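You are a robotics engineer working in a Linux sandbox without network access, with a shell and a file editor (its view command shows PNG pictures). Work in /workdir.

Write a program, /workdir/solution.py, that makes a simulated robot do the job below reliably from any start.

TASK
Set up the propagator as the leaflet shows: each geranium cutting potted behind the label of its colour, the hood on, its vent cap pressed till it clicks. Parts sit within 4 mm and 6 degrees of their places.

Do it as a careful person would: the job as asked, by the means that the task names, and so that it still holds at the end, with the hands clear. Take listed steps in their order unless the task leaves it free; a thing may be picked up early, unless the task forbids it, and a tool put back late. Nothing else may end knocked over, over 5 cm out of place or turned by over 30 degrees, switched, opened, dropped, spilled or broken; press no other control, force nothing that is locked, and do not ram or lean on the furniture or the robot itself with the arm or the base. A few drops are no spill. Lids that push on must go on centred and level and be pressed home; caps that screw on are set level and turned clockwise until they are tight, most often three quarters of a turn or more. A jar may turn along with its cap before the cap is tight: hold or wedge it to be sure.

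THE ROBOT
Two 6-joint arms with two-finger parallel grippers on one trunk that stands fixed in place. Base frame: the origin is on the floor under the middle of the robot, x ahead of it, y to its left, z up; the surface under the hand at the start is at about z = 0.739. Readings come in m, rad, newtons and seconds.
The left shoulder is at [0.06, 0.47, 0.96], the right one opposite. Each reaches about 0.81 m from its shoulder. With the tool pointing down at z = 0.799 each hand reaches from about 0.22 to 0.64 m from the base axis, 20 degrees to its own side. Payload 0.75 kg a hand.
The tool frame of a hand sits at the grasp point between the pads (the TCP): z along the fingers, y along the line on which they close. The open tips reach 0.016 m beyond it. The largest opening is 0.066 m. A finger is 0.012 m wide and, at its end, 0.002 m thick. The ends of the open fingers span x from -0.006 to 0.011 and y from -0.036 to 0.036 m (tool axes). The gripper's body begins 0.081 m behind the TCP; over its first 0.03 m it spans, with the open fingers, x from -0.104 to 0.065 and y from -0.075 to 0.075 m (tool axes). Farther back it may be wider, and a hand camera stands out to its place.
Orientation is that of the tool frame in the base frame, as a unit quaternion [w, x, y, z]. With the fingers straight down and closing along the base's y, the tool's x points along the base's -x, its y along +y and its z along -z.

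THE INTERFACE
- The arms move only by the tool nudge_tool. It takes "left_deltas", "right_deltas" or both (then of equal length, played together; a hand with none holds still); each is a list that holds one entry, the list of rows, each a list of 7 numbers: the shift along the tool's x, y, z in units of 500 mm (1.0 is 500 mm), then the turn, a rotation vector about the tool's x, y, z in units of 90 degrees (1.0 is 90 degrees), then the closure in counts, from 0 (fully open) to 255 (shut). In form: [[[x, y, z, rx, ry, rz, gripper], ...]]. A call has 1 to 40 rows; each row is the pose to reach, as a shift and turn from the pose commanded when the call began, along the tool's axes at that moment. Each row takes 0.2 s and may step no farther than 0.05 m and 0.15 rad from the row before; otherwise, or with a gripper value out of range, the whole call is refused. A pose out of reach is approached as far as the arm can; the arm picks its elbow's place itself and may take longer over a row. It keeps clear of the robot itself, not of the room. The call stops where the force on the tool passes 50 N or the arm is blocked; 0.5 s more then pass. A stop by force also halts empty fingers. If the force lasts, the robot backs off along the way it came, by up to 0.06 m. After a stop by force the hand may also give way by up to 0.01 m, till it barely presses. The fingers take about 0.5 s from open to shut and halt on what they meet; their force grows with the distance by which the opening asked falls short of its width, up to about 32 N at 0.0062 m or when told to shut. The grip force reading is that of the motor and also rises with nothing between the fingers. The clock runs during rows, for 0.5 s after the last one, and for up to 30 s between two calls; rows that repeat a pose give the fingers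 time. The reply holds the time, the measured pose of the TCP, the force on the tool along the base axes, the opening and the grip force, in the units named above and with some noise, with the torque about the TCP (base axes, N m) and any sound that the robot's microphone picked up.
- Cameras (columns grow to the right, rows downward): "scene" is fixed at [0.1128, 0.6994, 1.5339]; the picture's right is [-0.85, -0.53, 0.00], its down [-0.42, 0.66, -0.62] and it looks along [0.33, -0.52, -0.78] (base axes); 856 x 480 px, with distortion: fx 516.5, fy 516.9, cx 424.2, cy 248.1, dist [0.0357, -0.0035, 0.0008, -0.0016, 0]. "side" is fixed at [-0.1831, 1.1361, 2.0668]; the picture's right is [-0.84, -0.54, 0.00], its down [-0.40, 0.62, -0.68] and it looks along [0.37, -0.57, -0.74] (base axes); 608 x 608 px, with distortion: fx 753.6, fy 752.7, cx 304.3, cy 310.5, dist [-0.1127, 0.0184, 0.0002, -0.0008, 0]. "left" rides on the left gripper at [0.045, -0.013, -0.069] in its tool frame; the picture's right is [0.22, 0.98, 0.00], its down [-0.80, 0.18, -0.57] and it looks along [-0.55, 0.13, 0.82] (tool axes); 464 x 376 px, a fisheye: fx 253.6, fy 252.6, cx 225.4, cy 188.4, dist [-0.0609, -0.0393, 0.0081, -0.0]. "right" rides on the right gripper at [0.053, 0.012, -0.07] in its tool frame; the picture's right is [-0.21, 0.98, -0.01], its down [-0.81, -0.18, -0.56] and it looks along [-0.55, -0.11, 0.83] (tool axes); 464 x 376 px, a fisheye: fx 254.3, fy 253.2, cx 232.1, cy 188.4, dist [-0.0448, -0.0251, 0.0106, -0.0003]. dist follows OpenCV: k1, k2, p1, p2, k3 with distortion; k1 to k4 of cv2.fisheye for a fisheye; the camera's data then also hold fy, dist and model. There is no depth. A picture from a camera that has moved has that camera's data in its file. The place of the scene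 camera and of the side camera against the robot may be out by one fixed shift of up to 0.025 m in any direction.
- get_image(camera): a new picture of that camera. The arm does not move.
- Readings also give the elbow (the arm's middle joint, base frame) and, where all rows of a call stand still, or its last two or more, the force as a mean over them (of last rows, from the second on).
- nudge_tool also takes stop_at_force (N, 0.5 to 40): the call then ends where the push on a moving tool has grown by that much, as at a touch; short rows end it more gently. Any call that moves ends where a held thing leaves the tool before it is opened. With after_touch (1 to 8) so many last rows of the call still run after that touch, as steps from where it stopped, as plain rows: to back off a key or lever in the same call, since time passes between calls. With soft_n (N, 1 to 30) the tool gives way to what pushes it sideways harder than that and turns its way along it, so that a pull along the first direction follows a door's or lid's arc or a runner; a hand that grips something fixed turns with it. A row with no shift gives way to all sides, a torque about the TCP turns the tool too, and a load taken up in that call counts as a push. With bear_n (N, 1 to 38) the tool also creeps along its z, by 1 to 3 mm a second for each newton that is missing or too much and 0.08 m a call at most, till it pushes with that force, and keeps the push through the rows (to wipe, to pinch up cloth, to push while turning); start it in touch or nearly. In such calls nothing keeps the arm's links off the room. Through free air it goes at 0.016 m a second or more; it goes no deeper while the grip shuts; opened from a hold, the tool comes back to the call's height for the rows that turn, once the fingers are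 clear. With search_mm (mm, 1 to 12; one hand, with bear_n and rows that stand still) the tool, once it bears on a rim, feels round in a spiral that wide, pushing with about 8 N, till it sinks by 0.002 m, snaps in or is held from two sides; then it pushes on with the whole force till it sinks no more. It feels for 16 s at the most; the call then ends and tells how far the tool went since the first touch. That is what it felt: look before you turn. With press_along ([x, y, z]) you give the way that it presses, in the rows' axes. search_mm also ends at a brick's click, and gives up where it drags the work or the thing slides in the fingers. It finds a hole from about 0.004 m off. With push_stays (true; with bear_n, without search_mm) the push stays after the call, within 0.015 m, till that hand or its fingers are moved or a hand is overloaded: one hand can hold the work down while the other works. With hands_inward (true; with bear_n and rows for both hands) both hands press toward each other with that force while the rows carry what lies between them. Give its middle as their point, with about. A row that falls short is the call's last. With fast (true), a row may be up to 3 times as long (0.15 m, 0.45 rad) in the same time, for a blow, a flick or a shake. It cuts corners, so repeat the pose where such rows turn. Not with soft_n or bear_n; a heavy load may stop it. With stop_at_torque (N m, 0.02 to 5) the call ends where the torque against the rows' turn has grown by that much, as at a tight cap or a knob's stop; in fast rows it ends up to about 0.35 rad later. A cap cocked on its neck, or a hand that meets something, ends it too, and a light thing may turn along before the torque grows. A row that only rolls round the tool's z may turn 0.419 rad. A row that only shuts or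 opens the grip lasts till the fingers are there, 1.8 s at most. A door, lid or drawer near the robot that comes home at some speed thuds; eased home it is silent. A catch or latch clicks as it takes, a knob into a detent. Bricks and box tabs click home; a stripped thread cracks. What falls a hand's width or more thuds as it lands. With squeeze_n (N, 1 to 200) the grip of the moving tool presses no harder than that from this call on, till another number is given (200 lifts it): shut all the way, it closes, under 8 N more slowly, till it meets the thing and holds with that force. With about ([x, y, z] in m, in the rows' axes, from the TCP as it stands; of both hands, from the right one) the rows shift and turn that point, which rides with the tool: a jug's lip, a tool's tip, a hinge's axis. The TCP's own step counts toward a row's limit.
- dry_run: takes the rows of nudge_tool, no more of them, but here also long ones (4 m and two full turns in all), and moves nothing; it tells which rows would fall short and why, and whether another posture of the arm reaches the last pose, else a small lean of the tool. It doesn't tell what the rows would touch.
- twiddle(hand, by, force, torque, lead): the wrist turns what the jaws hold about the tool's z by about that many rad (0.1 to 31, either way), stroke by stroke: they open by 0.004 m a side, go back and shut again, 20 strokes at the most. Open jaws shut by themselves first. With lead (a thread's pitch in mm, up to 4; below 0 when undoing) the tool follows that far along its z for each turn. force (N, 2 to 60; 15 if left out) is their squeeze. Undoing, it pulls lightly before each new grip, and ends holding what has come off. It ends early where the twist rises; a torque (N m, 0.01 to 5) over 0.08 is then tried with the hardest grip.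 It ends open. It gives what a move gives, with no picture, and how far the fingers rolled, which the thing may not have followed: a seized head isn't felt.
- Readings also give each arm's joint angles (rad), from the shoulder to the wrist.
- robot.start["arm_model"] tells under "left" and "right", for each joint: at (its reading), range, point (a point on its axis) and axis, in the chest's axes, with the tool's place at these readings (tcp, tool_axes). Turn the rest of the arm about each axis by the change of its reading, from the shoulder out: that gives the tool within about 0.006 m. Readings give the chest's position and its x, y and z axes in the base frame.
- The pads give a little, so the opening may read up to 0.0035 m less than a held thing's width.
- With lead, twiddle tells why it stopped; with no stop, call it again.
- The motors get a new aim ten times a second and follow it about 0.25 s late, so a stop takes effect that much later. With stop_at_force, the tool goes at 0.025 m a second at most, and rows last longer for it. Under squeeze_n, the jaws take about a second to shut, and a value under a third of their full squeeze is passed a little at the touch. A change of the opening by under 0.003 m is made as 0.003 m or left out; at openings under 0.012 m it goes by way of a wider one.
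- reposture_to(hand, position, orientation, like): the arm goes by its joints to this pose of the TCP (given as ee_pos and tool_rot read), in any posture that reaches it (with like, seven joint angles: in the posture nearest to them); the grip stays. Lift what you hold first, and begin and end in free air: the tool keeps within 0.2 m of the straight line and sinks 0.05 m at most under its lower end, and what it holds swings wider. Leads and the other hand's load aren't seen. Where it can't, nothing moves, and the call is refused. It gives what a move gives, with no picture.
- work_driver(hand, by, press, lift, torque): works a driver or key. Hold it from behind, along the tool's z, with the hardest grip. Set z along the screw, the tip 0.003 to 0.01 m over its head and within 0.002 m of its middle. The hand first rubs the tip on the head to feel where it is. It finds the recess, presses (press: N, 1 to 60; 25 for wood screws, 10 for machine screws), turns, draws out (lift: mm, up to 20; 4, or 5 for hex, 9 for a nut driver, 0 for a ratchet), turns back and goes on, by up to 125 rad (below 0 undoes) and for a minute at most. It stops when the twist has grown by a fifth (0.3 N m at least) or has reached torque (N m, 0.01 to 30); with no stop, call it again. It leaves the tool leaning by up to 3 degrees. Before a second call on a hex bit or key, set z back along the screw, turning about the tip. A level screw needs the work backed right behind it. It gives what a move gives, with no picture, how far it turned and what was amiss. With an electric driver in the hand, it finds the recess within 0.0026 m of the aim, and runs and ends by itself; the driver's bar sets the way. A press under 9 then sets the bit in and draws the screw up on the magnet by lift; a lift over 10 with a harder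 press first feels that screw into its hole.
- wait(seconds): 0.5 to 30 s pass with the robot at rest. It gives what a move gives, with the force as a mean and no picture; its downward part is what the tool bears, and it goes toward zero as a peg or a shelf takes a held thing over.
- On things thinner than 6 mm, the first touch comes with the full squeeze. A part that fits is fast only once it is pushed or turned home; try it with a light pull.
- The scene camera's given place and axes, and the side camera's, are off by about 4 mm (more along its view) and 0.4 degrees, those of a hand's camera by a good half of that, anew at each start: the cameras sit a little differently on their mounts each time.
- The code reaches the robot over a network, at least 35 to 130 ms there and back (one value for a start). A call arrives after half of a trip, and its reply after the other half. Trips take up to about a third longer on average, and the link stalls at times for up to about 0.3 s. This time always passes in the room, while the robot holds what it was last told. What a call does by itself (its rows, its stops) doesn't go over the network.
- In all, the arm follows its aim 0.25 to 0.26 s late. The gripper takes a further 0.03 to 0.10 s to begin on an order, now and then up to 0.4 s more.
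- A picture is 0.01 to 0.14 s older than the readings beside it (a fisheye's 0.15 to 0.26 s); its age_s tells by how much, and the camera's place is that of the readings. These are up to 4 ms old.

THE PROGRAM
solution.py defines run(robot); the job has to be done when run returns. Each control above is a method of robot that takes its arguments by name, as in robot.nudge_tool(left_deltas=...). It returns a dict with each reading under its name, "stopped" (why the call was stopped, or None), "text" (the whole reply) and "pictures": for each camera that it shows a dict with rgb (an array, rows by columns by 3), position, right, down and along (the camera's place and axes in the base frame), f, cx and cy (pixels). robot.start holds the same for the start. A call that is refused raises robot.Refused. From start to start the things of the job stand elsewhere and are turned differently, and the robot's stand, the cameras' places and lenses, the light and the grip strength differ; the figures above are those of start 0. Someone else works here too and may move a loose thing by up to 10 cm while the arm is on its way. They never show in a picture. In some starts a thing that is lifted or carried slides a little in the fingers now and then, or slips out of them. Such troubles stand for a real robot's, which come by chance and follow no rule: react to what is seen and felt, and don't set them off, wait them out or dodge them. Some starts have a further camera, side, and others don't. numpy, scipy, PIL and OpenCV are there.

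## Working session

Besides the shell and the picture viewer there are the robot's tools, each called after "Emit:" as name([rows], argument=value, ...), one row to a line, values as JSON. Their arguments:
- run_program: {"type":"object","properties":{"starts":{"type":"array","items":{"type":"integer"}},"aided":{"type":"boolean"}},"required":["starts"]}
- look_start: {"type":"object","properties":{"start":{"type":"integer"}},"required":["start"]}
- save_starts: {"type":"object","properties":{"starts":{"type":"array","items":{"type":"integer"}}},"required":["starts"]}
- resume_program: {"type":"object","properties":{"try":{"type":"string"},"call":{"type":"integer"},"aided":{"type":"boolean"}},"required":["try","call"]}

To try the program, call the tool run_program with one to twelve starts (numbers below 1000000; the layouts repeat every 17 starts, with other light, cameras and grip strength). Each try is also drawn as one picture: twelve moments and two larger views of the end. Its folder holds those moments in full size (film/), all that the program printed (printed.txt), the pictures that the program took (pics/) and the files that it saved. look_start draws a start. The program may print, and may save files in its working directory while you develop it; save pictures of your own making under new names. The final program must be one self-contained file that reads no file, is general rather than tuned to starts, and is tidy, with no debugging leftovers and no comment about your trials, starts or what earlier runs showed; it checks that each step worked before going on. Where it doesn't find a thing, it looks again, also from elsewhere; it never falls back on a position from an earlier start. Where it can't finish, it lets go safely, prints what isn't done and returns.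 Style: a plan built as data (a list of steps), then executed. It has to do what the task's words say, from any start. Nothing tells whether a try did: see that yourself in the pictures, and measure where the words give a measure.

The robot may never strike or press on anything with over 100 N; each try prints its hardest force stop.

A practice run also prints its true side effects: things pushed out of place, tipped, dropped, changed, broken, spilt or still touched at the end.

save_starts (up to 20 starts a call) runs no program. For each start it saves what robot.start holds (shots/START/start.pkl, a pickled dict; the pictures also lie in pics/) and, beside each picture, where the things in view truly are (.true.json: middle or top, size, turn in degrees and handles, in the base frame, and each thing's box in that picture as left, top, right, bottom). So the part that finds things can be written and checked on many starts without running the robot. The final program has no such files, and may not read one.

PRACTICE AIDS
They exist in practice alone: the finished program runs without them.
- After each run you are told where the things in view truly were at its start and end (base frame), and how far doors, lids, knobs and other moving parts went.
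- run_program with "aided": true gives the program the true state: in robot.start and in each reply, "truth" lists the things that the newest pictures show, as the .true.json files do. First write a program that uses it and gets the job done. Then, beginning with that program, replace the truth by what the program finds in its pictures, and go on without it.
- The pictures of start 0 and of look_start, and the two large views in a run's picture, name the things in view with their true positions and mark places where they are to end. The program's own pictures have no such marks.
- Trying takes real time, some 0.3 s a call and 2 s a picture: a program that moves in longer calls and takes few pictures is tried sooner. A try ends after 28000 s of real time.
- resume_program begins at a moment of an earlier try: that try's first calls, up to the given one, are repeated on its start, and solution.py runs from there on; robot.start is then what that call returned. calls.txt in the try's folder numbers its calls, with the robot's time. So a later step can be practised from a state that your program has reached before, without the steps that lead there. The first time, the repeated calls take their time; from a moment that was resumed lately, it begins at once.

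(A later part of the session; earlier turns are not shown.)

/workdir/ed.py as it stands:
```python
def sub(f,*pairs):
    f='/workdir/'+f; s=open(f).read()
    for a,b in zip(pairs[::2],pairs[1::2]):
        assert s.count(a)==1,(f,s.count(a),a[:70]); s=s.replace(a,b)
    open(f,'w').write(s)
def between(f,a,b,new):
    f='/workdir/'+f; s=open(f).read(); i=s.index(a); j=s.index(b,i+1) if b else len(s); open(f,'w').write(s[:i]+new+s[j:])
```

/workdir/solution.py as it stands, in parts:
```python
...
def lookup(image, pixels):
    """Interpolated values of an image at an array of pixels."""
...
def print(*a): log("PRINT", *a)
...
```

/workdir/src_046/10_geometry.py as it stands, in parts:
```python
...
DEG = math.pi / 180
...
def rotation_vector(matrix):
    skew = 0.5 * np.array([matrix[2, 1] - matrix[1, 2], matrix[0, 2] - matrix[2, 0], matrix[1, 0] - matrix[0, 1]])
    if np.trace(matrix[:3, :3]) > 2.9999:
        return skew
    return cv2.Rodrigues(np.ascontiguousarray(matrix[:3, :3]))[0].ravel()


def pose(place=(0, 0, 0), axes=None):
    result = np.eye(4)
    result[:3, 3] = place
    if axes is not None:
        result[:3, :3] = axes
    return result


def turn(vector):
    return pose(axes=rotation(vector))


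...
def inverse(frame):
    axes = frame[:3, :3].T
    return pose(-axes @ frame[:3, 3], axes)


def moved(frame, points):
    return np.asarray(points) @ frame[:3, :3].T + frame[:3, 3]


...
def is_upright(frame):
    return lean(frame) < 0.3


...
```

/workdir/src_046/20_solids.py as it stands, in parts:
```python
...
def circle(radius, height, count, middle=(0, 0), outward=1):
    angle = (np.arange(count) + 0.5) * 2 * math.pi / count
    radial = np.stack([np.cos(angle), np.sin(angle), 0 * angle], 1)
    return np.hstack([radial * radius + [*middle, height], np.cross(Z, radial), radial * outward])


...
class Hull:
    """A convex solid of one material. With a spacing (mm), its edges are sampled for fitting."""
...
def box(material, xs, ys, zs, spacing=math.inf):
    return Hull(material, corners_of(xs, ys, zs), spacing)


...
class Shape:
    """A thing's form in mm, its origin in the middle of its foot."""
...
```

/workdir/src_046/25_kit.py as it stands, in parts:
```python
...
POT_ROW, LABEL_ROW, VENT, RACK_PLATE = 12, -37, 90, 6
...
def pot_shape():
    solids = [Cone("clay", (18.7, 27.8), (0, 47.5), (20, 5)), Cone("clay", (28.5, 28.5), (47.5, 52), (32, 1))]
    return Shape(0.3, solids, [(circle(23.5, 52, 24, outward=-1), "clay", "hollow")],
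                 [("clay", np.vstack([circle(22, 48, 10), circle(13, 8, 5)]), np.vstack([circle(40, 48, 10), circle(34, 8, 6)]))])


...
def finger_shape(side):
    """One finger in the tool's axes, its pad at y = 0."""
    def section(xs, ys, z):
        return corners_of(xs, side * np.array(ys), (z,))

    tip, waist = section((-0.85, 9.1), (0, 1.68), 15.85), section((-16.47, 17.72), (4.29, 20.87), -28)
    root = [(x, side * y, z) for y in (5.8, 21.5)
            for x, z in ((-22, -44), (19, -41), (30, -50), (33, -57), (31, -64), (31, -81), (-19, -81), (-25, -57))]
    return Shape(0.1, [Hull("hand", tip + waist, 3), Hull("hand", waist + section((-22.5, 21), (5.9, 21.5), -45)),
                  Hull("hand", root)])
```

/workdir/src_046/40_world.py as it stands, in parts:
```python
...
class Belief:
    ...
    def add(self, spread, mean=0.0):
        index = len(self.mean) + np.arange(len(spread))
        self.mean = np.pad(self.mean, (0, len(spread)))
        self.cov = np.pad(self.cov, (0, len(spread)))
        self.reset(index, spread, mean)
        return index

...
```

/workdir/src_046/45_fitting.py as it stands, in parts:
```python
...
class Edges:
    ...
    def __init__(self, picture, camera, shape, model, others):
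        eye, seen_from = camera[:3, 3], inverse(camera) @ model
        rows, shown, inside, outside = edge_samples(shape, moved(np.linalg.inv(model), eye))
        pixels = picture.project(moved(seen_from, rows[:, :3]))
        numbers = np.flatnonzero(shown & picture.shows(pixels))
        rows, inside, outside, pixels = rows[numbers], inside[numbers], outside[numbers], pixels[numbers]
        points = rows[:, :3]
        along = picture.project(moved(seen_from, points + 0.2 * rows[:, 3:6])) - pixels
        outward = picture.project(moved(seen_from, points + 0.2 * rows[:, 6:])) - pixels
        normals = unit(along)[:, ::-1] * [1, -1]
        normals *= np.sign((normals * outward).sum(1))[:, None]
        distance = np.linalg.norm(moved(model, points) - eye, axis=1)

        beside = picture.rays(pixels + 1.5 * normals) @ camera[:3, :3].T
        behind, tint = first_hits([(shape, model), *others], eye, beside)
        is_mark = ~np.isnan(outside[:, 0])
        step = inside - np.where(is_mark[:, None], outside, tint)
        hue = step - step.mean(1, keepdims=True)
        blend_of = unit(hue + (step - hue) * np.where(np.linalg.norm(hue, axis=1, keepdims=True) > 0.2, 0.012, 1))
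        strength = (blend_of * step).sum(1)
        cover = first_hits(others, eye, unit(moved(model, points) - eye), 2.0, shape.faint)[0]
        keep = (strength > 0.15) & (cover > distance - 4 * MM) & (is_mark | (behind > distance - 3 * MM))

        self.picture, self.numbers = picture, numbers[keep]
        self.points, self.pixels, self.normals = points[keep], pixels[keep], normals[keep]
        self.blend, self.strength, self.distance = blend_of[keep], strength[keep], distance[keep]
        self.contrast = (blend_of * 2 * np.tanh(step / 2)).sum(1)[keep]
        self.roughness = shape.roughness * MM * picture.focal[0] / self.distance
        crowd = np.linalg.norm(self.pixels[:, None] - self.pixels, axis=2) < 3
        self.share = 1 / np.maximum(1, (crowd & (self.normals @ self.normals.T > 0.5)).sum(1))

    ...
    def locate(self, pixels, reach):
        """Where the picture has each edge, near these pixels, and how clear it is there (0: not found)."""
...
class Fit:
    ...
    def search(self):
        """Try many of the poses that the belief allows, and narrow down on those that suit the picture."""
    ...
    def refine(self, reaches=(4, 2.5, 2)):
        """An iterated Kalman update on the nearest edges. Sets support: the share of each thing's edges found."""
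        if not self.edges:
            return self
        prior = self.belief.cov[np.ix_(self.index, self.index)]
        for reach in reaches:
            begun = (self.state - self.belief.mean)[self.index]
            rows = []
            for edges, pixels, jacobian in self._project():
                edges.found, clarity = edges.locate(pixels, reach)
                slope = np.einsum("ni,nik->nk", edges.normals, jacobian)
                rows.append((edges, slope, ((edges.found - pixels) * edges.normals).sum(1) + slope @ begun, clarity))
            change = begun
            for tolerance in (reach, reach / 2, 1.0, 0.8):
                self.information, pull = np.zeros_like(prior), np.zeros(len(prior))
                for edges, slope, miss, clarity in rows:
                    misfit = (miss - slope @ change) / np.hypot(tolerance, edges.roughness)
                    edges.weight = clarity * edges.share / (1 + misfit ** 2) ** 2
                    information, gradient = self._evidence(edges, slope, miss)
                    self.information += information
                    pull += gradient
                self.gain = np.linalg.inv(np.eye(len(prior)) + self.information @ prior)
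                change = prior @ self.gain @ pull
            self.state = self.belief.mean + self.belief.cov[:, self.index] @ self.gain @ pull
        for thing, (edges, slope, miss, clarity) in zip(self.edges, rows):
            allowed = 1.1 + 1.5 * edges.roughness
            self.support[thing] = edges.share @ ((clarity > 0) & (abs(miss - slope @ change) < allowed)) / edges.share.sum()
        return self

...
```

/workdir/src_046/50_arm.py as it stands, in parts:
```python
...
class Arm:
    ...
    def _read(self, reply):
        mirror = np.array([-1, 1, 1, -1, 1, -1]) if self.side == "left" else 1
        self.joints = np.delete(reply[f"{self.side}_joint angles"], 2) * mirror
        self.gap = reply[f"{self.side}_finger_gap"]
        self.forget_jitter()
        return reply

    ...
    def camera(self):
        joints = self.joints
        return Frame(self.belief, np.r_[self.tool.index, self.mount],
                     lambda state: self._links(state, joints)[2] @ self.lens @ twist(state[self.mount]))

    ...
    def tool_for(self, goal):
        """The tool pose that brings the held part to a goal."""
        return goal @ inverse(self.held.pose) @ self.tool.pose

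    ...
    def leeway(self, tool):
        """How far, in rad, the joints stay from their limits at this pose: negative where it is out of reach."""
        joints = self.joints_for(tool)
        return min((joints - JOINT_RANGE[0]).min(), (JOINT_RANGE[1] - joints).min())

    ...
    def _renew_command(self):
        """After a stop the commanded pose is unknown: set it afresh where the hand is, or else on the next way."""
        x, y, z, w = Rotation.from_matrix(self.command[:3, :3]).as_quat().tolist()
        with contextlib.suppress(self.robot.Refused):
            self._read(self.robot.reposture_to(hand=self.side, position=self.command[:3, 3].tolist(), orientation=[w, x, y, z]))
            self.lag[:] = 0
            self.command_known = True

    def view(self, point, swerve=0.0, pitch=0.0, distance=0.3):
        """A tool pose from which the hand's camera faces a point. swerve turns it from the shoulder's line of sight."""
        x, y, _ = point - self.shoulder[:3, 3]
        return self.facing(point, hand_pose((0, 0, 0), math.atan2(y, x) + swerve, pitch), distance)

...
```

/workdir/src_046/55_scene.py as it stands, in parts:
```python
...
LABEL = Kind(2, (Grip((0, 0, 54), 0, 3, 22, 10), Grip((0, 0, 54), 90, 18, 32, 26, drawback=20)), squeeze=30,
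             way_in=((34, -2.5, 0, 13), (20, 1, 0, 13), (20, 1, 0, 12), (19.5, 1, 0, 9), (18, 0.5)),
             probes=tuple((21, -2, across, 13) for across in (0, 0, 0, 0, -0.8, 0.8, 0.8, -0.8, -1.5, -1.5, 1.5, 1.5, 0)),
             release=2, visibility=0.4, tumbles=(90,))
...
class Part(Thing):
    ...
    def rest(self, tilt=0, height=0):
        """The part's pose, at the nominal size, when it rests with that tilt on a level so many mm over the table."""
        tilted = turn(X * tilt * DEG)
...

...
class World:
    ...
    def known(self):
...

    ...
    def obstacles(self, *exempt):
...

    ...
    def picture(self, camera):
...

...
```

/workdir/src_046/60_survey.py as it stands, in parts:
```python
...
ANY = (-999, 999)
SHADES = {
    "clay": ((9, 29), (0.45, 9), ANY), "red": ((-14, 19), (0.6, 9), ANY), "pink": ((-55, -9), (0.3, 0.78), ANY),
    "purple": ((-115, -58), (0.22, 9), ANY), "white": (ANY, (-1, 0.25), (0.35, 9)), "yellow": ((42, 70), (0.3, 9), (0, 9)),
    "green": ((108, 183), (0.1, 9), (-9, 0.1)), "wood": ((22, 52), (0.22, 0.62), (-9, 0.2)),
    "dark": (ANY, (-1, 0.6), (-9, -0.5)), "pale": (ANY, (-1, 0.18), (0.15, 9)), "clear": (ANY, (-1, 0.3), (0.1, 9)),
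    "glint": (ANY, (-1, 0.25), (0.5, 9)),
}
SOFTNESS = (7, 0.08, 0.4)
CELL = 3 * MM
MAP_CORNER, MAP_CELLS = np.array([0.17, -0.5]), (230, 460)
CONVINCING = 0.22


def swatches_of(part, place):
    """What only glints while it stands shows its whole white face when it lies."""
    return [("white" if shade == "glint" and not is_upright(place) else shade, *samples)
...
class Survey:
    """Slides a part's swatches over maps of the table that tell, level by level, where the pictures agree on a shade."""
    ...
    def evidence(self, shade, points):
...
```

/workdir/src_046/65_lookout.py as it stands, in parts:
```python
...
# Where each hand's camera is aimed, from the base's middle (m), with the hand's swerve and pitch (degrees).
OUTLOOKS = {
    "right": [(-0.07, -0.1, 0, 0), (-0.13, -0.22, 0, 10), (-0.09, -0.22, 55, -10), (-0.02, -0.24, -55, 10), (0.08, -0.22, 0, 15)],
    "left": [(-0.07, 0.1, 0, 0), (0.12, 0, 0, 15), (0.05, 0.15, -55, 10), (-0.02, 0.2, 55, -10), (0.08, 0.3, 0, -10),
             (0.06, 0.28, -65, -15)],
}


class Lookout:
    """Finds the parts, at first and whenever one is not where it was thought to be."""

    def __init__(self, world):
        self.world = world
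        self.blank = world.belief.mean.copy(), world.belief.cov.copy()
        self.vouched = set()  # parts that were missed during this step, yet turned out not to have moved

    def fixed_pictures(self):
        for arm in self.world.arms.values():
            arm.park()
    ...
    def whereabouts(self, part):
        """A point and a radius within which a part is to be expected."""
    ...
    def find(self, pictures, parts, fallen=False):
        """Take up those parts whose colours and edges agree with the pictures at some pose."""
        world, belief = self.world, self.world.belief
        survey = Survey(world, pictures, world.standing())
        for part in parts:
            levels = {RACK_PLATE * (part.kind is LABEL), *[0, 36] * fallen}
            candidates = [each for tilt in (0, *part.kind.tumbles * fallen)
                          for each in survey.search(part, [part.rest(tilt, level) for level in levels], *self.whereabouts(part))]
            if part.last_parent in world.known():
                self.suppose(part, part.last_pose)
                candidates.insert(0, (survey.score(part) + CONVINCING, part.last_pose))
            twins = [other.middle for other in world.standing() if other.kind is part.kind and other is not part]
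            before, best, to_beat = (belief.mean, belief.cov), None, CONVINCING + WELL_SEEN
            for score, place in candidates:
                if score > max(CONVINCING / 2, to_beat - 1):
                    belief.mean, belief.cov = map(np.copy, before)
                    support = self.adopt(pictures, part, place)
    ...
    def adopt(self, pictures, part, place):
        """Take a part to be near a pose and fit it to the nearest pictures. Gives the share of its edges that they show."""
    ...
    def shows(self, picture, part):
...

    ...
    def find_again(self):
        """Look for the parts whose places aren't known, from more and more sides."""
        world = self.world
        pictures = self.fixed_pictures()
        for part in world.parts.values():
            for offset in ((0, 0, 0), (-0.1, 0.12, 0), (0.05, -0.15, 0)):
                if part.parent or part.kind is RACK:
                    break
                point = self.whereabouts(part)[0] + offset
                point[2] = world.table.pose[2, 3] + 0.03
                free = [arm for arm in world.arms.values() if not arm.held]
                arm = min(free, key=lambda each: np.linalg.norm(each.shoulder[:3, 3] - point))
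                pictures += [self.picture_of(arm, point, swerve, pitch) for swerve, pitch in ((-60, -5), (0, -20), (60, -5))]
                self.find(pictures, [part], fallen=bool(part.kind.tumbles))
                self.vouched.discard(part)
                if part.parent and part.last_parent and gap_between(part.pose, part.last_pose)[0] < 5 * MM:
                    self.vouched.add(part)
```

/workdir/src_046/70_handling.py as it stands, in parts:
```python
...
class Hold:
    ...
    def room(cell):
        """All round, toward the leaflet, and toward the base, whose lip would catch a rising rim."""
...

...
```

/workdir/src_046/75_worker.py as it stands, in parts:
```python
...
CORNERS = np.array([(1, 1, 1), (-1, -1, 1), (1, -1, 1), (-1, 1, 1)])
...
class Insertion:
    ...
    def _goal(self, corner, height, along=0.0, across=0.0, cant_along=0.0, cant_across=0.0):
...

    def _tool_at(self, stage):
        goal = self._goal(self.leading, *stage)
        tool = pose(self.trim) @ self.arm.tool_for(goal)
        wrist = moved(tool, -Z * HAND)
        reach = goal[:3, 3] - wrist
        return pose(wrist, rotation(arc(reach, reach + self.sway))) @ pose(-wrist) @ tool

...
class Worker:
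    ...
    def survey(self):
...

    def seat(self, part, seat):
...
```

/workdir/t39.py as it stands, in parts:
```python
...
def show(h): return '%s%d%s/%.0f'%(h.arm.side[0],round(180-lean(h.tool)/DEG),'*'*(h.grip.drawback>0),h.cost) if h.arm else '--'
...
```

```bash
cd /workdir && cat src/*.py > solution.py && awk '{print length}' solution.py | sort -n | uniq -c | tail -12 | tr '\n' ';'; echo; python - <<'E'
import ast,re,collections
s=open('solution.py').read(); t=ast.parse(s)
names=collections.Counter(re.findall(r'[A-Za-z_]\w*',s))
defs=set()
for n in ast.walk(t):
    if isinstance(n,(ast.FunctionDef,ast.ClassDef)): defs.add(n.name)
    if isinstance(n,ast.Name) and isinstance(n.ctx,ast.Store): defs.add(n.id)
    if isinstance(n,ast.Attribute) and isinstance(n.ctx,ast.Store): defs.add(n.attr)
    if isinstance(n,ast.arg): defs.add(n.arg)
print('once:',[d for d in defs if names[d]<2])
loads={n.attr for n in ast.walk(t) if isinstance(n,ast.Attribute) and isinstance(n.ctx,ast.Load)}
print('attrs never read:',{n.attr for n in ast.walk(t) if isinstance(n,ast.Attribute) and isinstance(n.ctx,ast.Store)}-loads)
for f in ast.walk(t):
    if isinstance(f,ast.FunctionDef):
        st={n.id for n in ast.walk(f) if isinstance(n,ast.Name) and isinstance(n.ctx,ast.Store)}|{a.arg for a in f.args.args}
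        ld={n.id for n in ast.walk(f) if isinstance(n,ast.Name) and isinstance(n.ctx,ast.Load)}
        u=st-ld-{'_','self'}
        if u: print(f.name,u)
E
cat src/40_world.py; sed -n 1,84p src/20_solids.py; grep -n -c "" solution.py; grep -Pzo "\n\n\n\n+.*\n" solution.py | tr -d '\0' | grep -v '^$'
```

```text
      4 120;      9 121;      5 122;      5 123;      6 124;      3 125;      3 126;      2 127;      2 128;      3 129;      3 130;      1 131;
once: ['__str__', '__post_init__', 'run']
attrs never read: {'numbers'}
# ---------------------------------------------------------------- what the robot believes

class Belief:
    """One Gaussian over all that is uncertain: calibration, table height, kit size and every pose."""

    def __init__(self):
        self.mean = np.zeros(0)
        self.cov = np.zeros((0, 0))

    def add(self, spread, mean=0.0):
        index = len(self.mean) + np.arange(len(spread))
        self.mean = np.pad(self.mean, (0, len(spread)))
        self.cov = np.pad(self.cov, (0, len(spread)))
        self.reset(index, spread, mean)
        return index

    def reset(self, index, spread, mean=0.0):
        self.mean[index] = mean
        self.cov[index, :] = self.cov[:, index] = 0
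        self.loosen(index, np.diag(spread))

    def loosen(self, index, root):
        self.cov[np.ix_(index, index)] += root @ root.T

    def root(self, index):
        """A matrix that turns independent unit deviations into deviations of these entries."""
        block = self.cov[np.ix_(index, index)]
        size = np.sqrt(np.abs(np.diag(block))) + 1e-9
        values, vectors = np.linalg.eigh(block / size / size[:, None])
        return size[:, None] * vectors * np.sqrt(np.maximum(values, 0))


def spread(shift, tilt):
    """Standard deviations of a pose from mm and degrees (one number each, or one an axis)."""
    return np.r_[np.ones(3) * shift * MM, np.ones(3) * tilt * DEG]


class Frame:
    """A pose that depends on some entries (index) of the belief."""

    def __init__(self, belief, index, at):
        self.belief, self.index, self.at = belief, index, at

    @property
    def pose(self):
        return self.at(self.belief.mean)


def slopes(function, state, index):
    """A function's value and its derivatives by some entries of the state."""
    value, changes = function(state), []
    for entry in index:
        nudged = state.copy()
        nudged[entry] += 1e-6
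        changes.append((function(nudged) - value) / 1e-6)
    return value, np.array(changes)


class Thing:
    """A shape that rides on a parent: the table, another thing or a hand."""

    def __init__(self, world, name, shape, scaled=True):
        self.world, self.belief = world, world.belief
        self.name, self.shape, self.scaled = name, shape, scaled
        self.own = self.belief.add(np.zeros(6))
        self.parent = None
        self.local = np.eye(4)

    def put(self, parent, local, uncertainty):
        """Place the thing on a parent. On another thing, local is given for a kit of the nominal size."""
        self.parent, self.local = parent, local
        self.belief.reset(self.own, uncertainty)

    @property
    def index(self):
        return np.unique(np.r_[self.parent.index, self.own, self.world.size_index])

    def at(self, state):
        local = self.local.copy()
        if isinstance(self.parent, Thing):
            local[:3, 3] *= state[self.world.size_index]
        return self.parent.at(state) @ local @ twist(state[self.own])

    def model_at(self, state):
        """From the shape's mm to the base frame."""
        model = self.at(state)
        model[:3, :3] *= MM * (state[self.world.size_index] if self.scaled else 1)
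        return model

    @property
    def pose(self):
        return self.at(self.belief.mean)

    @property
    def model(self):
        return self.model_at(self.belief.mean)

    @property
    def middle(self):
        return moved(self.model, self.shape.middle)


# ---------------------------------------------------------------- shapes

def stroke(start, end, outward, count):
    """Edge samples on a straight line; each row holds point, tangent and outward direction."""
    start, end = np.asarray(start, float), np.asarray(end, float)
    share = (np.arange(count)[:, None] + 0.7) / (count + 0.4)
    return np.hstack([start + share * (end - start), np.tile([*unit(end - start), *outward], (count, 1))])


def circle(radius, height, count, middle=(0, 0), outward=1):
    angle = (np.arange(count) + 0.5) * 2 * math.pi / count
    radial = np.stack([np.cos(angle), np.sin(angle), 0 * angle], 1)
    return np.hstack([radial * radius + [*middle, height], np.cross(Z, radial), radial * outward])


def rectangle(half, height, counts, middle=(0, 0), outward=1):
    middle = np.array([*middle, height])
    sides = []
    for along, across, count, length, width in ((X, Y, counts[0], *half), (Y, X, counts[1], *half[::-1])):
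        for side in (-1, 1):
            centre = middle + across * side * width
            sides.append(stroke(centre - along * length, centre + along * length, across * side * outward, count))
    return np.vstack(sides)


class Hull:
    """A convex solid of one material. With a spacing (mm), its edges are sampled for fitting."""

    def __init__(self, material, corners, spacing=math.inf):
        self.material = material
        self.corners = np.asarray(corners, float)
        hull = ConvexHull(self.corners)
        self.planes = np.unique(hull.equations.round(5), axis=0)
        samples, faces, skin = [np.zeros((0, 9))], [np.zeros((0, 2, 4))], [self.corners]
        creases = {tuple(sorted(np.delete(face, k))): hull.equations[[number, other]]
                   for number, face in enumerate(hull.simplices) for k, other in enumerate(hull.neighbors[number])}
        for ends, pair in sorted(creases.items()):
            start, end = self.corners[list(ends)]
            length = np.linalg.norm(end - start)
            count = int(length / spacing + 0.53)
            if pair[0, :3] @ pair[1, :3] < 0.9:
                skin.append(stroke(start, end, Z, int(length / 10))[:, :3])
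                samples.append(stroke(start, end, unit(pair[:, :3].sum(0)), count))
                faces.append(np.tile(pair, (count, 1, 1)))
        self.samples, self.faces, self.skin = np.vstack(samples), np.vstack(faces), np.vstack(skin)

    def outline(self, eye):
        """Edge samples, and which of them lie on the outline as seen from the eye."""
        facing = self.faces @ [*eye, 1] > 0
        return self.samples, facing[:, 0] != facing[:, 1]

    def entry(self, eye, rays, margin=0.0):
        """How far along each ray the solid begins (infinite where the ray misses it)."""
        slope = rays @ self.planes[:, :3].T
        slope[np.abs(slope) < 1e-9] = 1e-9
        crossing = (margin - self.planes[:, :3] @ eye - self.planes[:, 3]) / slope
        first = np.where(slope < 0, crossing, 0).max(1)
        last = np.where(slope > 0, crossing, np.inf).min(1)
        return np.where(first < last, first, np.inf)

    def distance(self, points):
        return (points @ self.planes[:, :3].T + self.planes[:, 3]).max(-1)


def corners_of(xs, ys, zs):
    return [(x, y, z) for x in xs for y in ys for z in zs]


def box(material, xs, ys, zs, spacing=math.inf):
    return Hull(material, corners_of(xs, ys, zs), spacing)


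class Cone(Hull):
    def __init__(self, material, radii, heights, counts=(0, 0)):
        self.radii, self.heights, self.counts = radii, heights, counts
        super().__init__(material, np.vstack([circle(r, z, 20)[:, :3] for r, z in zip(radii, heights)]))

    def outline(self, eye):
        if not self.counts[0]:
            return super().outline(eye)
        (r0, r1), (z0, z1) = self.radii, self.heights
        flare = (r1 - r0) / (z1 - z0)
        samples, shown = [], []
        for radius, height, side in ((r0, z0, -1), (r1, z1, 1)):
2102
```

```bash
cd /workdir && head -3 src/10_geometry.py; grep -n "\.numbers" *.py | grep -v solution | cut -c1-60; awk 'length>120 {print FILENAME":"FNR": "$0}' src/*.py | sed 's/src\///'
```

```text
import contextlib
import heapq
import itertools
ba.py:39:                    ex.append(((pic.project(moved(M
ba2.py:37:                    if len(P)==len(edge_samples(t.
baf.py:30:                ex=[((pic.project(moved(M,edge_sam
carve.py:17:            tang=edge_samples(t.shape,eye)[0][e.
25_kit.py:41:     return Shape(0.08, [box("grid", (-141, 141), (-51, 51), (0, 8))], marks, [("pale", np.vstack(plate), np.vstack(around))])
25_kit.py:47:                  [("clay", np.vstack([circle(22, 48, 10), circle(13, 8, 5)]), np.vstack([circle(40, 48, 10), circle(34, 8, 6)]))])
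25_kit.py:72:               box("clear", (-146, 146), (-56, 56), (7.8, 96), 13), box("green", (-24, 24), (-6.8, 6.8), (96.6, 114.7), 4)]
45_fitting.py:186:             self.support[thing] = edges.share @ ((clarity > 0) & (abs(miss - slope @ change) < allowed)) / edges.share.sum()
50_arm.py:15: LINK_SHAPES = (Shape(0, [box("hand", (-30, 85), (-55, 55), (-60, 335))]), Shape(0, [box("hand", (-30, 30), (-50, 50), (0, 310))]))
50_arm.py:77:         self.tool = Frame(belief, np.r_[self.stand, self.offsets, self.jitter], lambda state: self._links(state, self.joints)[2])
50_arm.py:132:         """The pose, brought toward the shoulder as far as the arm's length requires, or away from it to clear the trunk."""
50_arm.py:170:                 rows.append([*(step[:3, 3] / 0.5).tolist(), *(rotation_vector(step) / (90 * DEG)).tolist(), self.closure])
50_arm.py:184:         """Joint angles one row apart along a path, easing in and out, and slow where shoulder or elbow have far to go."""
50_arm.py:231:             self._read(self.robot.reposture_to(hand=self.side, position=self.command[:3, 3].tolist(), orientation=[w, x, y, z]))
55_scene.py:51:              probes=tuple((21, -2, across, 13) for across in (0, 0, 0, 0, -0.8, 0.8, 0.8, -0.8, -1.5, -1.5, 1.5, 1.5, 0)),
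55_scene.py:53: HOOD = Kind(1, tuple(Grip((0, 0, 107), yaw + skew, 49, 64, 60, abs(skew)) for skew in (0, -16, 16) for yaw in (90, -90)),
55_scene.py:201:         """Follow a part with all that rides on it, searching wider if need be. False if it is gone, None if out of view."""
60_survey.py:7:     "purple": ((-115, -58), (0.22, 9), ANY), "white": (ANY, (-1, 0.25), (0.35, 9)), "yellow": ((42, 70), (0.3, 9), (0, 9)),
60_survey.py:36:         grey = np.median(lookup(picture.plain, pixels[seen]) if seen.sum() > 100 else picture.plain[picture.usable > 0], 0)
60_survey.py:54:         """How much each pixel has a shade, from 0 to 1. White is brighter than the table nearby; a glint is a thin bright line."""
60_survey.py:61:             brightness = 5 * cv2.morphologyEx(cv2.dilate(brightness, np.ones((3, 3))), cv2.MORPH_TOPHAT, np.ones((11, 11)))
60_survey.py:69:     """Slides a part's swatches over maps of the table that tell, level by level, where the pictures agree on a shade."""
60_survey.py:95:             self.layers[shade, level] = np.pad(self.evidence(shade, points)[0].reshape(MAP_CELLS).astype(np.float32), 80)
60_survey.py:105:         """Likely poses, with their scores, of a part that rests in one of these ways, expected within a radius of a point."""
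60_survey.py:132:                 (inside, seen), (outside, _) = (self.evidence(shade, moved(part.model, each[:, :3])) for each in samples)
60_survey.py:150:             sights = [view.locate(moved(hood.model, circle(radius, 98, 16, (end * VENT, 0))[:, :3])) for radius in (6, 15.5)]
65_lookout.py:4:     "right": [(-0.07, -0.1, 0, 0), (-0.13, -0.22, 0, 10), (-0.09, -0.22, 55, -10), (-0.02, -0.24, -55, 10), (0.08, -0.22, 0, 15)],
65_lookout.py:58:         return sum((fit.support[part] - WELL_SEEN) * edges.share.sum() for fit in fits for part, edges in fit.edges.items())
65_lookout.py:69:                 score, place = Survey(world, [picture], world.known()).search(part, [part.rest()], *self.whereabouts(part))[0]
65_lookout.py:94:                           for each in survey.search(part, [part.rest(tilt, level) for level in levels], *self.whereabouts(part))]
65_lookout.py:113:                     self.adopt(pictures, part, pose(2 * part.middle - part.pose[:3, 3], part.pose[:3, :3]) @ turn(X * math.pi))
65_lookout.py:121:         if part.kind is LABEL and is_upright(place) and rack.parent and np.linalg.norm(place[:3, 3] - rack.middle) < 0.1:
65_lookout.py:129:         """Take a part to be near a pose and fit it to the nearest pictures. Gives the share of its edges that they show."""
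65_lookout.py:132:         for picture in sorted(pictures, key=lambda each: np.linalg.norm(each.camera.pose[:3, 3] - part.middle) / each.focal[0]):
65_lookout.py:158:         """See that parts are where they are thought to be, from further sides if need be. Those that aren't are lost."""
65_lookout.py:187:                 pictures += [self.picture_of(arm, point, swerve, pitch) for swerve, pitch in ((-60, -5), (0, -20), (60, -5))]
70_handling.py:37:     """The cost of a tool pose: tilt, nearness to the joints' limits and to other things. Infinite if it can't be had."""
70_handling.py:54:     """The easiest way to take a part at a pose and let it go at a seat, if there is one that costs less than a bound."""
70_handling.py:55:     to_come = [(other.shape, other_seat.pose(world) @ inverse(other.pose) @ other.model) for other, other_seat in foreseen]
70_handling.py:56:     around_start, around_goal = (world.obstacles(part, each, *dict(foreseen)) + to_come for each in (part.parent, seat.parent))
70_handling.py:93:         seats = (Seat(world.table, pose([*spot, rest[2, 3] * world.size], rest[:3, :3])) for spot in spots[remoteness.argsort()])
70_handling.py:111:     """Tool poses that slide the held part over the table until it can be lifted, or as near to that as there is room."""
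75_worker.py:18:         corners = sorted(CORNERS, key=lambda corner: -self.arm.leeway(self.arm.tool_for(self._goal(corner, *kind.way_in[0]))))
75_worker.py:50:         """Touch shows the part to be lower than thought: it is off along the line of sight, where the camera can't tell."""
75_worker.py:205:                 if part.kind is HOOD and attempt == 2:  # it works loose in the fingers, and can rest on the lip meanwhile
75_worker.py:253:         """Look once more at a part and all that rides on it. What isn't seen there is lost, for the next steps to mend."""
```

```bash
cd /workdir && python - <<'E'
from ed import *
sub('src/10_geometry.py','import contextlib\n','''"""Sets up the propagator: grid, pots, cuttings, labels, hood and vent cap, in the leaflet's order.

The robot finds the parts by their colours and fits models of them to the edges in its pictures. One belief holds
their poses together with the errors of arms and cameras, so every look sharpens both. The job is a list of steps
(make_plan); each is worked at until it is seen, felt or heard to be done (carry_out).
"""
import contextlib
''')
sub('src/25_kit.py','''    return Shape(0.08, [box("grid", (-141, 141), (-51, 51), (0, 8))], marks, [("pale", np.vstack(plate), np.vstack(around))])
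''','''    swatch = "pale", np.vstack(plate), np.vstack(around)
    return Shape(0.08, [box("grid", (-141, 141), (-51, 51), (0, 8))], marks, [swatch])
''','''    return Shape(0.3, solids, [(circle(23.5, 52, 24, outward=-1), "clay", "hollow")],
                 [("clay", np.vstack([circle(22, 48, 10), circle(13, 8, 5)]), np.vstack([circle(40, 48, 10), circle(34, 8, 6)]))])
''','''    wall = np.vstack([circle(22, 48, 10), circle(13, 8, 5)])
    around = np.vstack([circle(40, 48, 10), circle(34, 8, 6)])
    return Shape(0.3, solids, [(circle(23.5, 52, 24, outward=-1), "clay", "hollow")], [("clay", wall, around)])
''','''(7.8, 96), 13), box("green"''','''(7.8, 96), 13),
              box("green"''','''    return Shape(0.1, [Hull("hand", tip + waist, 3), Hull("hand", waist + section((-22.5, 21), (5.9, 21.5), -45)),
                  Hull("hand", root)])
''','''    hip = section((-22.5, 21), (5.9, 21.5), -45)
    return Shape(0.1, [Hull("hand", tip + waist, 3), Hull("hand", waist + hip), Hull("hand", root)])
''')
sub('src/45_fitting.py','''            self.support[thing] = edges.share @ ((clarity > 0) & (abs(miss - slope @ change) < allowed)) / edges.share.sum()
''','''            is_found = (clarity > 0) & (abs(miss - slope @ change) < allowed)
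            self.support[thing] = edges.share @ is_found / edges.share.sum()
''','''        numbers = np.flatnonzero(shown & picture.shows(pixels))
        rows, inside, outside, pixels = rows[numbers], inside[numbers], outside[numbers], pixels[numbers]
''','''        shown = shown & picture.shows(pixels)
        rows, inside, outside, pixels = rows[shown], inside[shown], outside[shown], pixels[shown]
''','self.picture, self.numbers = picture, numbers[keep]','self.picture = picture',
'edges.found, clarity =','found, clarity =','((edges.found - pixels)','((found - pixels)')
sub('src/50_arm.py','(-60, 335))]), Shape(0,','(-60, 335))]),\n               Shape(0,',
'np.r_[self.stand, self.offsets, self.jitter], lambda','np.r_[self.stand, self.offsets, self.jitter],\n                          lambda',
"The pose, brought toward the shoulder as far as the arm's length requires, or away from it to clear the trunk.","The pose, drawn in as far as the arm's length requires, or pushed out to clear the trunk.",
'''                rows.append([*(step[:3, 3] / 0.5).tolist(), *(rotation_vector(step) / (90 * DEG)).tolist(), self.closure])
''','''                rows.append(np.r_[step[:3, 3] / 0.5, rotation_vector(step) / (90 * DEG)].tolist() + [self.closure])
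''','Joint angles one row apart along a path, easing in and out, and slow where shoulder or elbow have far to go.','Joint angles one row apart along a path: easing in and out, and slow where the joints have far to go.',
'''            self._read(self.robot.reposture_to(hand=self.side, position=self.command[:3, 3].tolist(), orientation=[w, x, y, z]))
''','''            self._read(self.robot.reposture_to(hand=self.side, position=position, orientation=[w, x, y, z]))
''','''        x, y, z, w = Rotation''','''        position = self.command[:3, 3].tolist()
        x, y, z, w = Rotation''')
sub('src/55_scene.py','probes=tuple((21, -2, across, 13) for','probes=tuple((21, -2, across, 13)\n                          for',
'60, abs(skew)) for skew','60, abs(skew))\n                     for skew',
'Follow a part with all that rides on it, searching wider if need be. False if it is gone, None if out of view.','Follow a part and its riders, searching wider if need be. False if it is gone, None if out of view.')
between('src/60_survey.py','SHADES = {','SOFTNESS','''SHADES = {
    "clay": ((9, 29), (0.45, 9), ANY),
    "red": ((-14, 19), (0.6, 9), ANY),
    "pink": ((-55, -9), (0.3, 0.78), ANY),
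    "purple": ((-115, -58), (0.22, 9), ANY),
    "white": (ANY, (-1, 0.25), (0.35, 9)),
    "yellow": ((42, 70), (0.3, 9), (0, 9)),
    "green": ((108, 183), (0.1, 9), (-9, 0.1)),
    "wood": ((22, 52), (0.22, 0.62), (-9, 0.2)),
    "dark": (ANY, (-1, 0.6), (-9, -0.5)),
    "pale": (ANY, (-1, 0.18), (0.15, 9)),
    "clear": (ANY, (-1, 0.3), (0.1, 9)),
    "glint": (ANY, (-1, 0.25), (0.5, 9)),
}
''')
sub('src/60_survey.py','''        grey = np.median(lookup(picture.plain, pixels[seen]) if seen.sum() > 100 else picture.plain[picture.usable > 0], 0)
''','''        greys = lookup(picture.plain, pixels[seen]) if seen.sum() > 100 else picture.plain[picture.usable > 0]
        grey = np.median(greys, 0)
''','How much each pixel has a shade, from 0 to 1. White is brighter than the table nearby; a glint is a thin bright line.','How much each pixel has a shade, 0 to 1. White outshines the table nearby; a glint is a thin bright line.',
'''            brightness = 5 * cv2.morphologyEx(cv2.dilate(brightness, np.ones((3, 3))), cv2.MORPH_TOPHAT, np.ones((11, 11)))
''','''            widened = cv2.dilate(brightness, np.ones((3, 3)))
            brightness = 5 * cv2.morphologyEx(widened, cv2.MORPH_TOPHAT, np.ones((11, 11)))
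''',"Slides a part's swatches over maps of the table that tell, level by level, where the pictures agree on a shade.","Slides a part's swatches over maps that tell, level by level, where the pictures agree on a shade.",
'''            self.layers[shade, level] = np.pad(self.evidence(shade, points)[0].reshape(MAP_CELLS).astype(np.float32), 80)
''','''            evidence, _ = self.evidence(shade, points)
            self.layers[shade, level] = np.pad(evidence.reshape(MAP_CELLS).astype(np.float32), 80)
''','Likely poses, with their scores, of a part that rests in one of these ways, expected within a radius of a point.','Scores and likely poses of a part that rests in one of these ways, expected within a radius of a point.',
'''                (inside, seen), (outside, _) = (self.evidence(shade, moved(part.model, each[:, :3])) for each in samples)
''','''                (inside, seen), (outside, _) = (self.evidence(shade, moved(part.model, each[:, :3]))
                                                for each in samples)
''','''            sights = [view.locate(moved(hood.model, circle(radius, 98, 16, (end * VENT, 0))[:, :3])) for radius in (6, 15.5)]
''','''            rings = [circle(radius, 98, 16, (end * VENT, 0))[:, :3] for radius in (6, 15.5)]
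            sights = [view.locate(moved(hood.model, ring)) for ring in rings]
''')
between('src/65_lookout.py','OUTLOOKS = {','\n\nclass Lookout','''OUTLOOKS = {
    "right": [(-0.07, -0.1, 0, 0), (-0.13, -0.22, 0, 10), (-0.09, -0.22, 55, -10), (-0.02, -0.24, -55, 10),
              (0.08, -0.22, 0, 15)],
    "left": [(-0.07, 0.1, 0, 0), (0.12, 0, 0, 15), (0.05, 0.15, -55, 10), (-0.02, 0.2, 55, -10),
             (0.08, 0.3, 0, -10), (0.06, 0.28, -65, -15)],
}
SEARCH_SPOTS = ((0, 0, 0), (-0.1, 0.12, 0), (0.05, -0.15, 0))  # from where a lost part was last known to be
SEARCH_ATTITUDES = ((-60, -5), (0, -20), (60, -5))
''')
sub('src/65_lookout.py','edges.share.sum() for fit in fits','edges.share.sum()\n                   for fit in fits',
'''                score, place = Survey(world, [picture], world.known()).search(part''','''                survey = Survey(world, [picture], world.known())
                score, place = survey.search(part''',
'''            candidates = [each for tilt in (0, *part.kind.tumbles * fallen)
                          for each in survey.search(part, [part.rest(tilt, level) for level in levels], *self.whereabouts(part))]
''','''            candidates = []
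            for tilt in (0, *part.kind.tumbles * fallen):
                candidates += survey.search(part, [part.rest(tilt, level) for level in levels], *self.whereabouts(part))
''','''                    self.adopt(pictures, part, pose(2 * part.middle - part.pose[:3, 3], part.pose[:3, :3]) @ turn(X * math.pi))
''','''                    other_end = pose(2 * part.middle - part.pose[:3, 3], part.pose[:3, :3])
                    self.adopt(pictures, part, other_end @ turn(X * math.pi))
''','''        if part.kind is LABEL and is_upright(place) and rack.parent and np.linalg.norm(place[:3, 3] - rack.middle) < 0.1:
''','''        is_on_rack = rack.parent and np.linalg.norm(place[:3, 3] - rack.middle) < 0.1
        if part.kind is LABEL and is_upright(place) and is_on_rack:
''','Take a part to be near a pose and fit it to the nearest pictures. Gives the share of its edges that they show."""\n','''Take a part to be near a pose and fit it to the closest pictures. Gives the share of its edges found."""
        def coarseness(picture):
            return np.linalg.norm(picture.camera.pose[:3, 3] - part.middle) / picture.focal[0]

''','key=lambda each: np.linalg.norm(each.camera.pose[:3, 3] - part.middle) / each.focal[0]','key=coarseness',
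"See that parts are where they are thought to be, from further sides if need be. Those that aren't are lost.","See that parts are where they should be, from further sides if need be. Those that aren't are lost.",
'for swerve, pitch in ((-60, -5), (0, -20), (60, -5))]','for swerve, pitch in SEARCH_ATTITUDES]',
'for offset in ((0, 0, 0), (-0.1, 0.12, 0), (0.05, -0.15, 0)):','for offset in SEARCH_SPOTS:')
sub('src/70_handling.py',"The cost of a tool pose: tilt, nearness to the joints' limits and to other things. Infinite if it can't be had.","The cost of a tool pose: tilt, nearness to joint limits and to other things. Infinite if it can't be had.",
'The easiest way to take a part at a pose and let it go at a seat, if there is one that costs less than a bound.','The easiest way to take a part at a pose and let it go at a seat, if any costs less than a bound.',
'''    to_come = [(other.shape, other_seat.pose(world) @ inverse(other.pose) @ other.model) for other, other_seat in foreseen]
    around_start, around_goal = (world.obstacles(part, each, *dict(foreseen)) + to_come for each in (part.parent, seat.parent))
''','''    to_come = [(other.shape, place.pose(world) @ inverse(other.pose) @ other.model) for other, place in foreseen]
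    around_start = world.obstacles(part, part.parent, *dict(foreseen)) + to_come
    around_goal = world.obstacles(part, seat.parent, *dict(foreseen)) + to_come
''','rest[:3, :3])) for spot in spots[','rest[:3, :3]))\n                 for spot in spots[',
'Tool poses that slide the held part over the table until it can be lifted, or as near to that as there is room.','Tool poses that slide the held part over the table until it can be lifted, as far as there is room.')
sub('src/75_worker.py','''        corners = sorted(CORNERS, key=lambda corner: -self.arm.leeway(self.arm.tool_for(self._goal(corner, *kind.way_in[0]))))
        self.leading = corners[attempt % 2]
''','''        self.leading = sorted(CORNERS, key=self._strain)[attempt % 2]
''','''    def _tool_at(self, stage):
''','''    def _strain(self, corner):
        return -self.arm.leeway(self.arm.tool_for(self._goal(corner, *self.kind.way_in[0])))

    def _tool_at(self, stage):
''',"Touch shows the part to be lower than thought: it is off along the line of sight, where the camera can't tell.","Touch shows the part lower than thought: it is off along the line of sight, where the camera can't tell.",
'  # it works loose in the fingers, and can rest on the lip meanwhile','  # it works loose in the fingers: rest it on the lip',
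"Look once more at a part and all that rides on it. What isn't seen there is lost, for the next steps to mend.","Look once more at a part and its riders. What isn't seen there is lost, for the next steps to mend.")
E
head -2 src/25_kit.py; tail -4 src/20_solids.py; awk 'length>120 {print FILENAME":"FNR": "length}' src/*.py; cat src/*.py > solution.py; python -c "import solution"; grep -n "^# ---" -B3 solution.py | grep -v "^[0-9]*-$" | grep -A1 -B0 "^[0-9]*-" | cut -c1-70 | paste - - - | cut -c1-170
```

```text
COLOURS = {
    "table": (125, 130, 130), "grid": (138, 148, 150), "shade": (100, 105, 105), "slot": (55, 58, 58),
                             other.distance(moved(np.linalg.inv(relative), shape.skin), enough))
    return enough


21-X, Y, Z = np.eye(3)	24:# ---------------------------------------------------------------- 	--
105-    return vectors / (np.linalg.norm(vectors, axis=-1, keepdims=Tr	108:# ----------------------------------------------------------------	--
345-    return Shape(0.1, [Hull("hand", tip + waist, 3), Hull("hand", 	348:# ----------------------------------------------------------------	--
425-    return values.reshape(-1, *image.shape[2:])[:len(flat)].reshap	428:# ----------------------------------------------------------------	--
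527-        return moved(self.model, self.shape.middle)	530:# ----------------------------------------------------------------	--
734-        self.belief.mean = self.state	737:# ----------------------------------------------------------------	--
1028-        self._lose_command()	1031:# ---------------------------------------------------------------	--
1244-        return False	1247:# ---------------------------------------------------------------	--
1616-                    self.vouched.add(part)	1619:# ---------------------------------------------------------------	--
1759-    return [shift(cell) @ tool for cell in best[1]]	1762:# ---------------------------------------------------------------	--
2072-        self.lookout.find_again()	2075:# ---------------------------------------------------------------	
```

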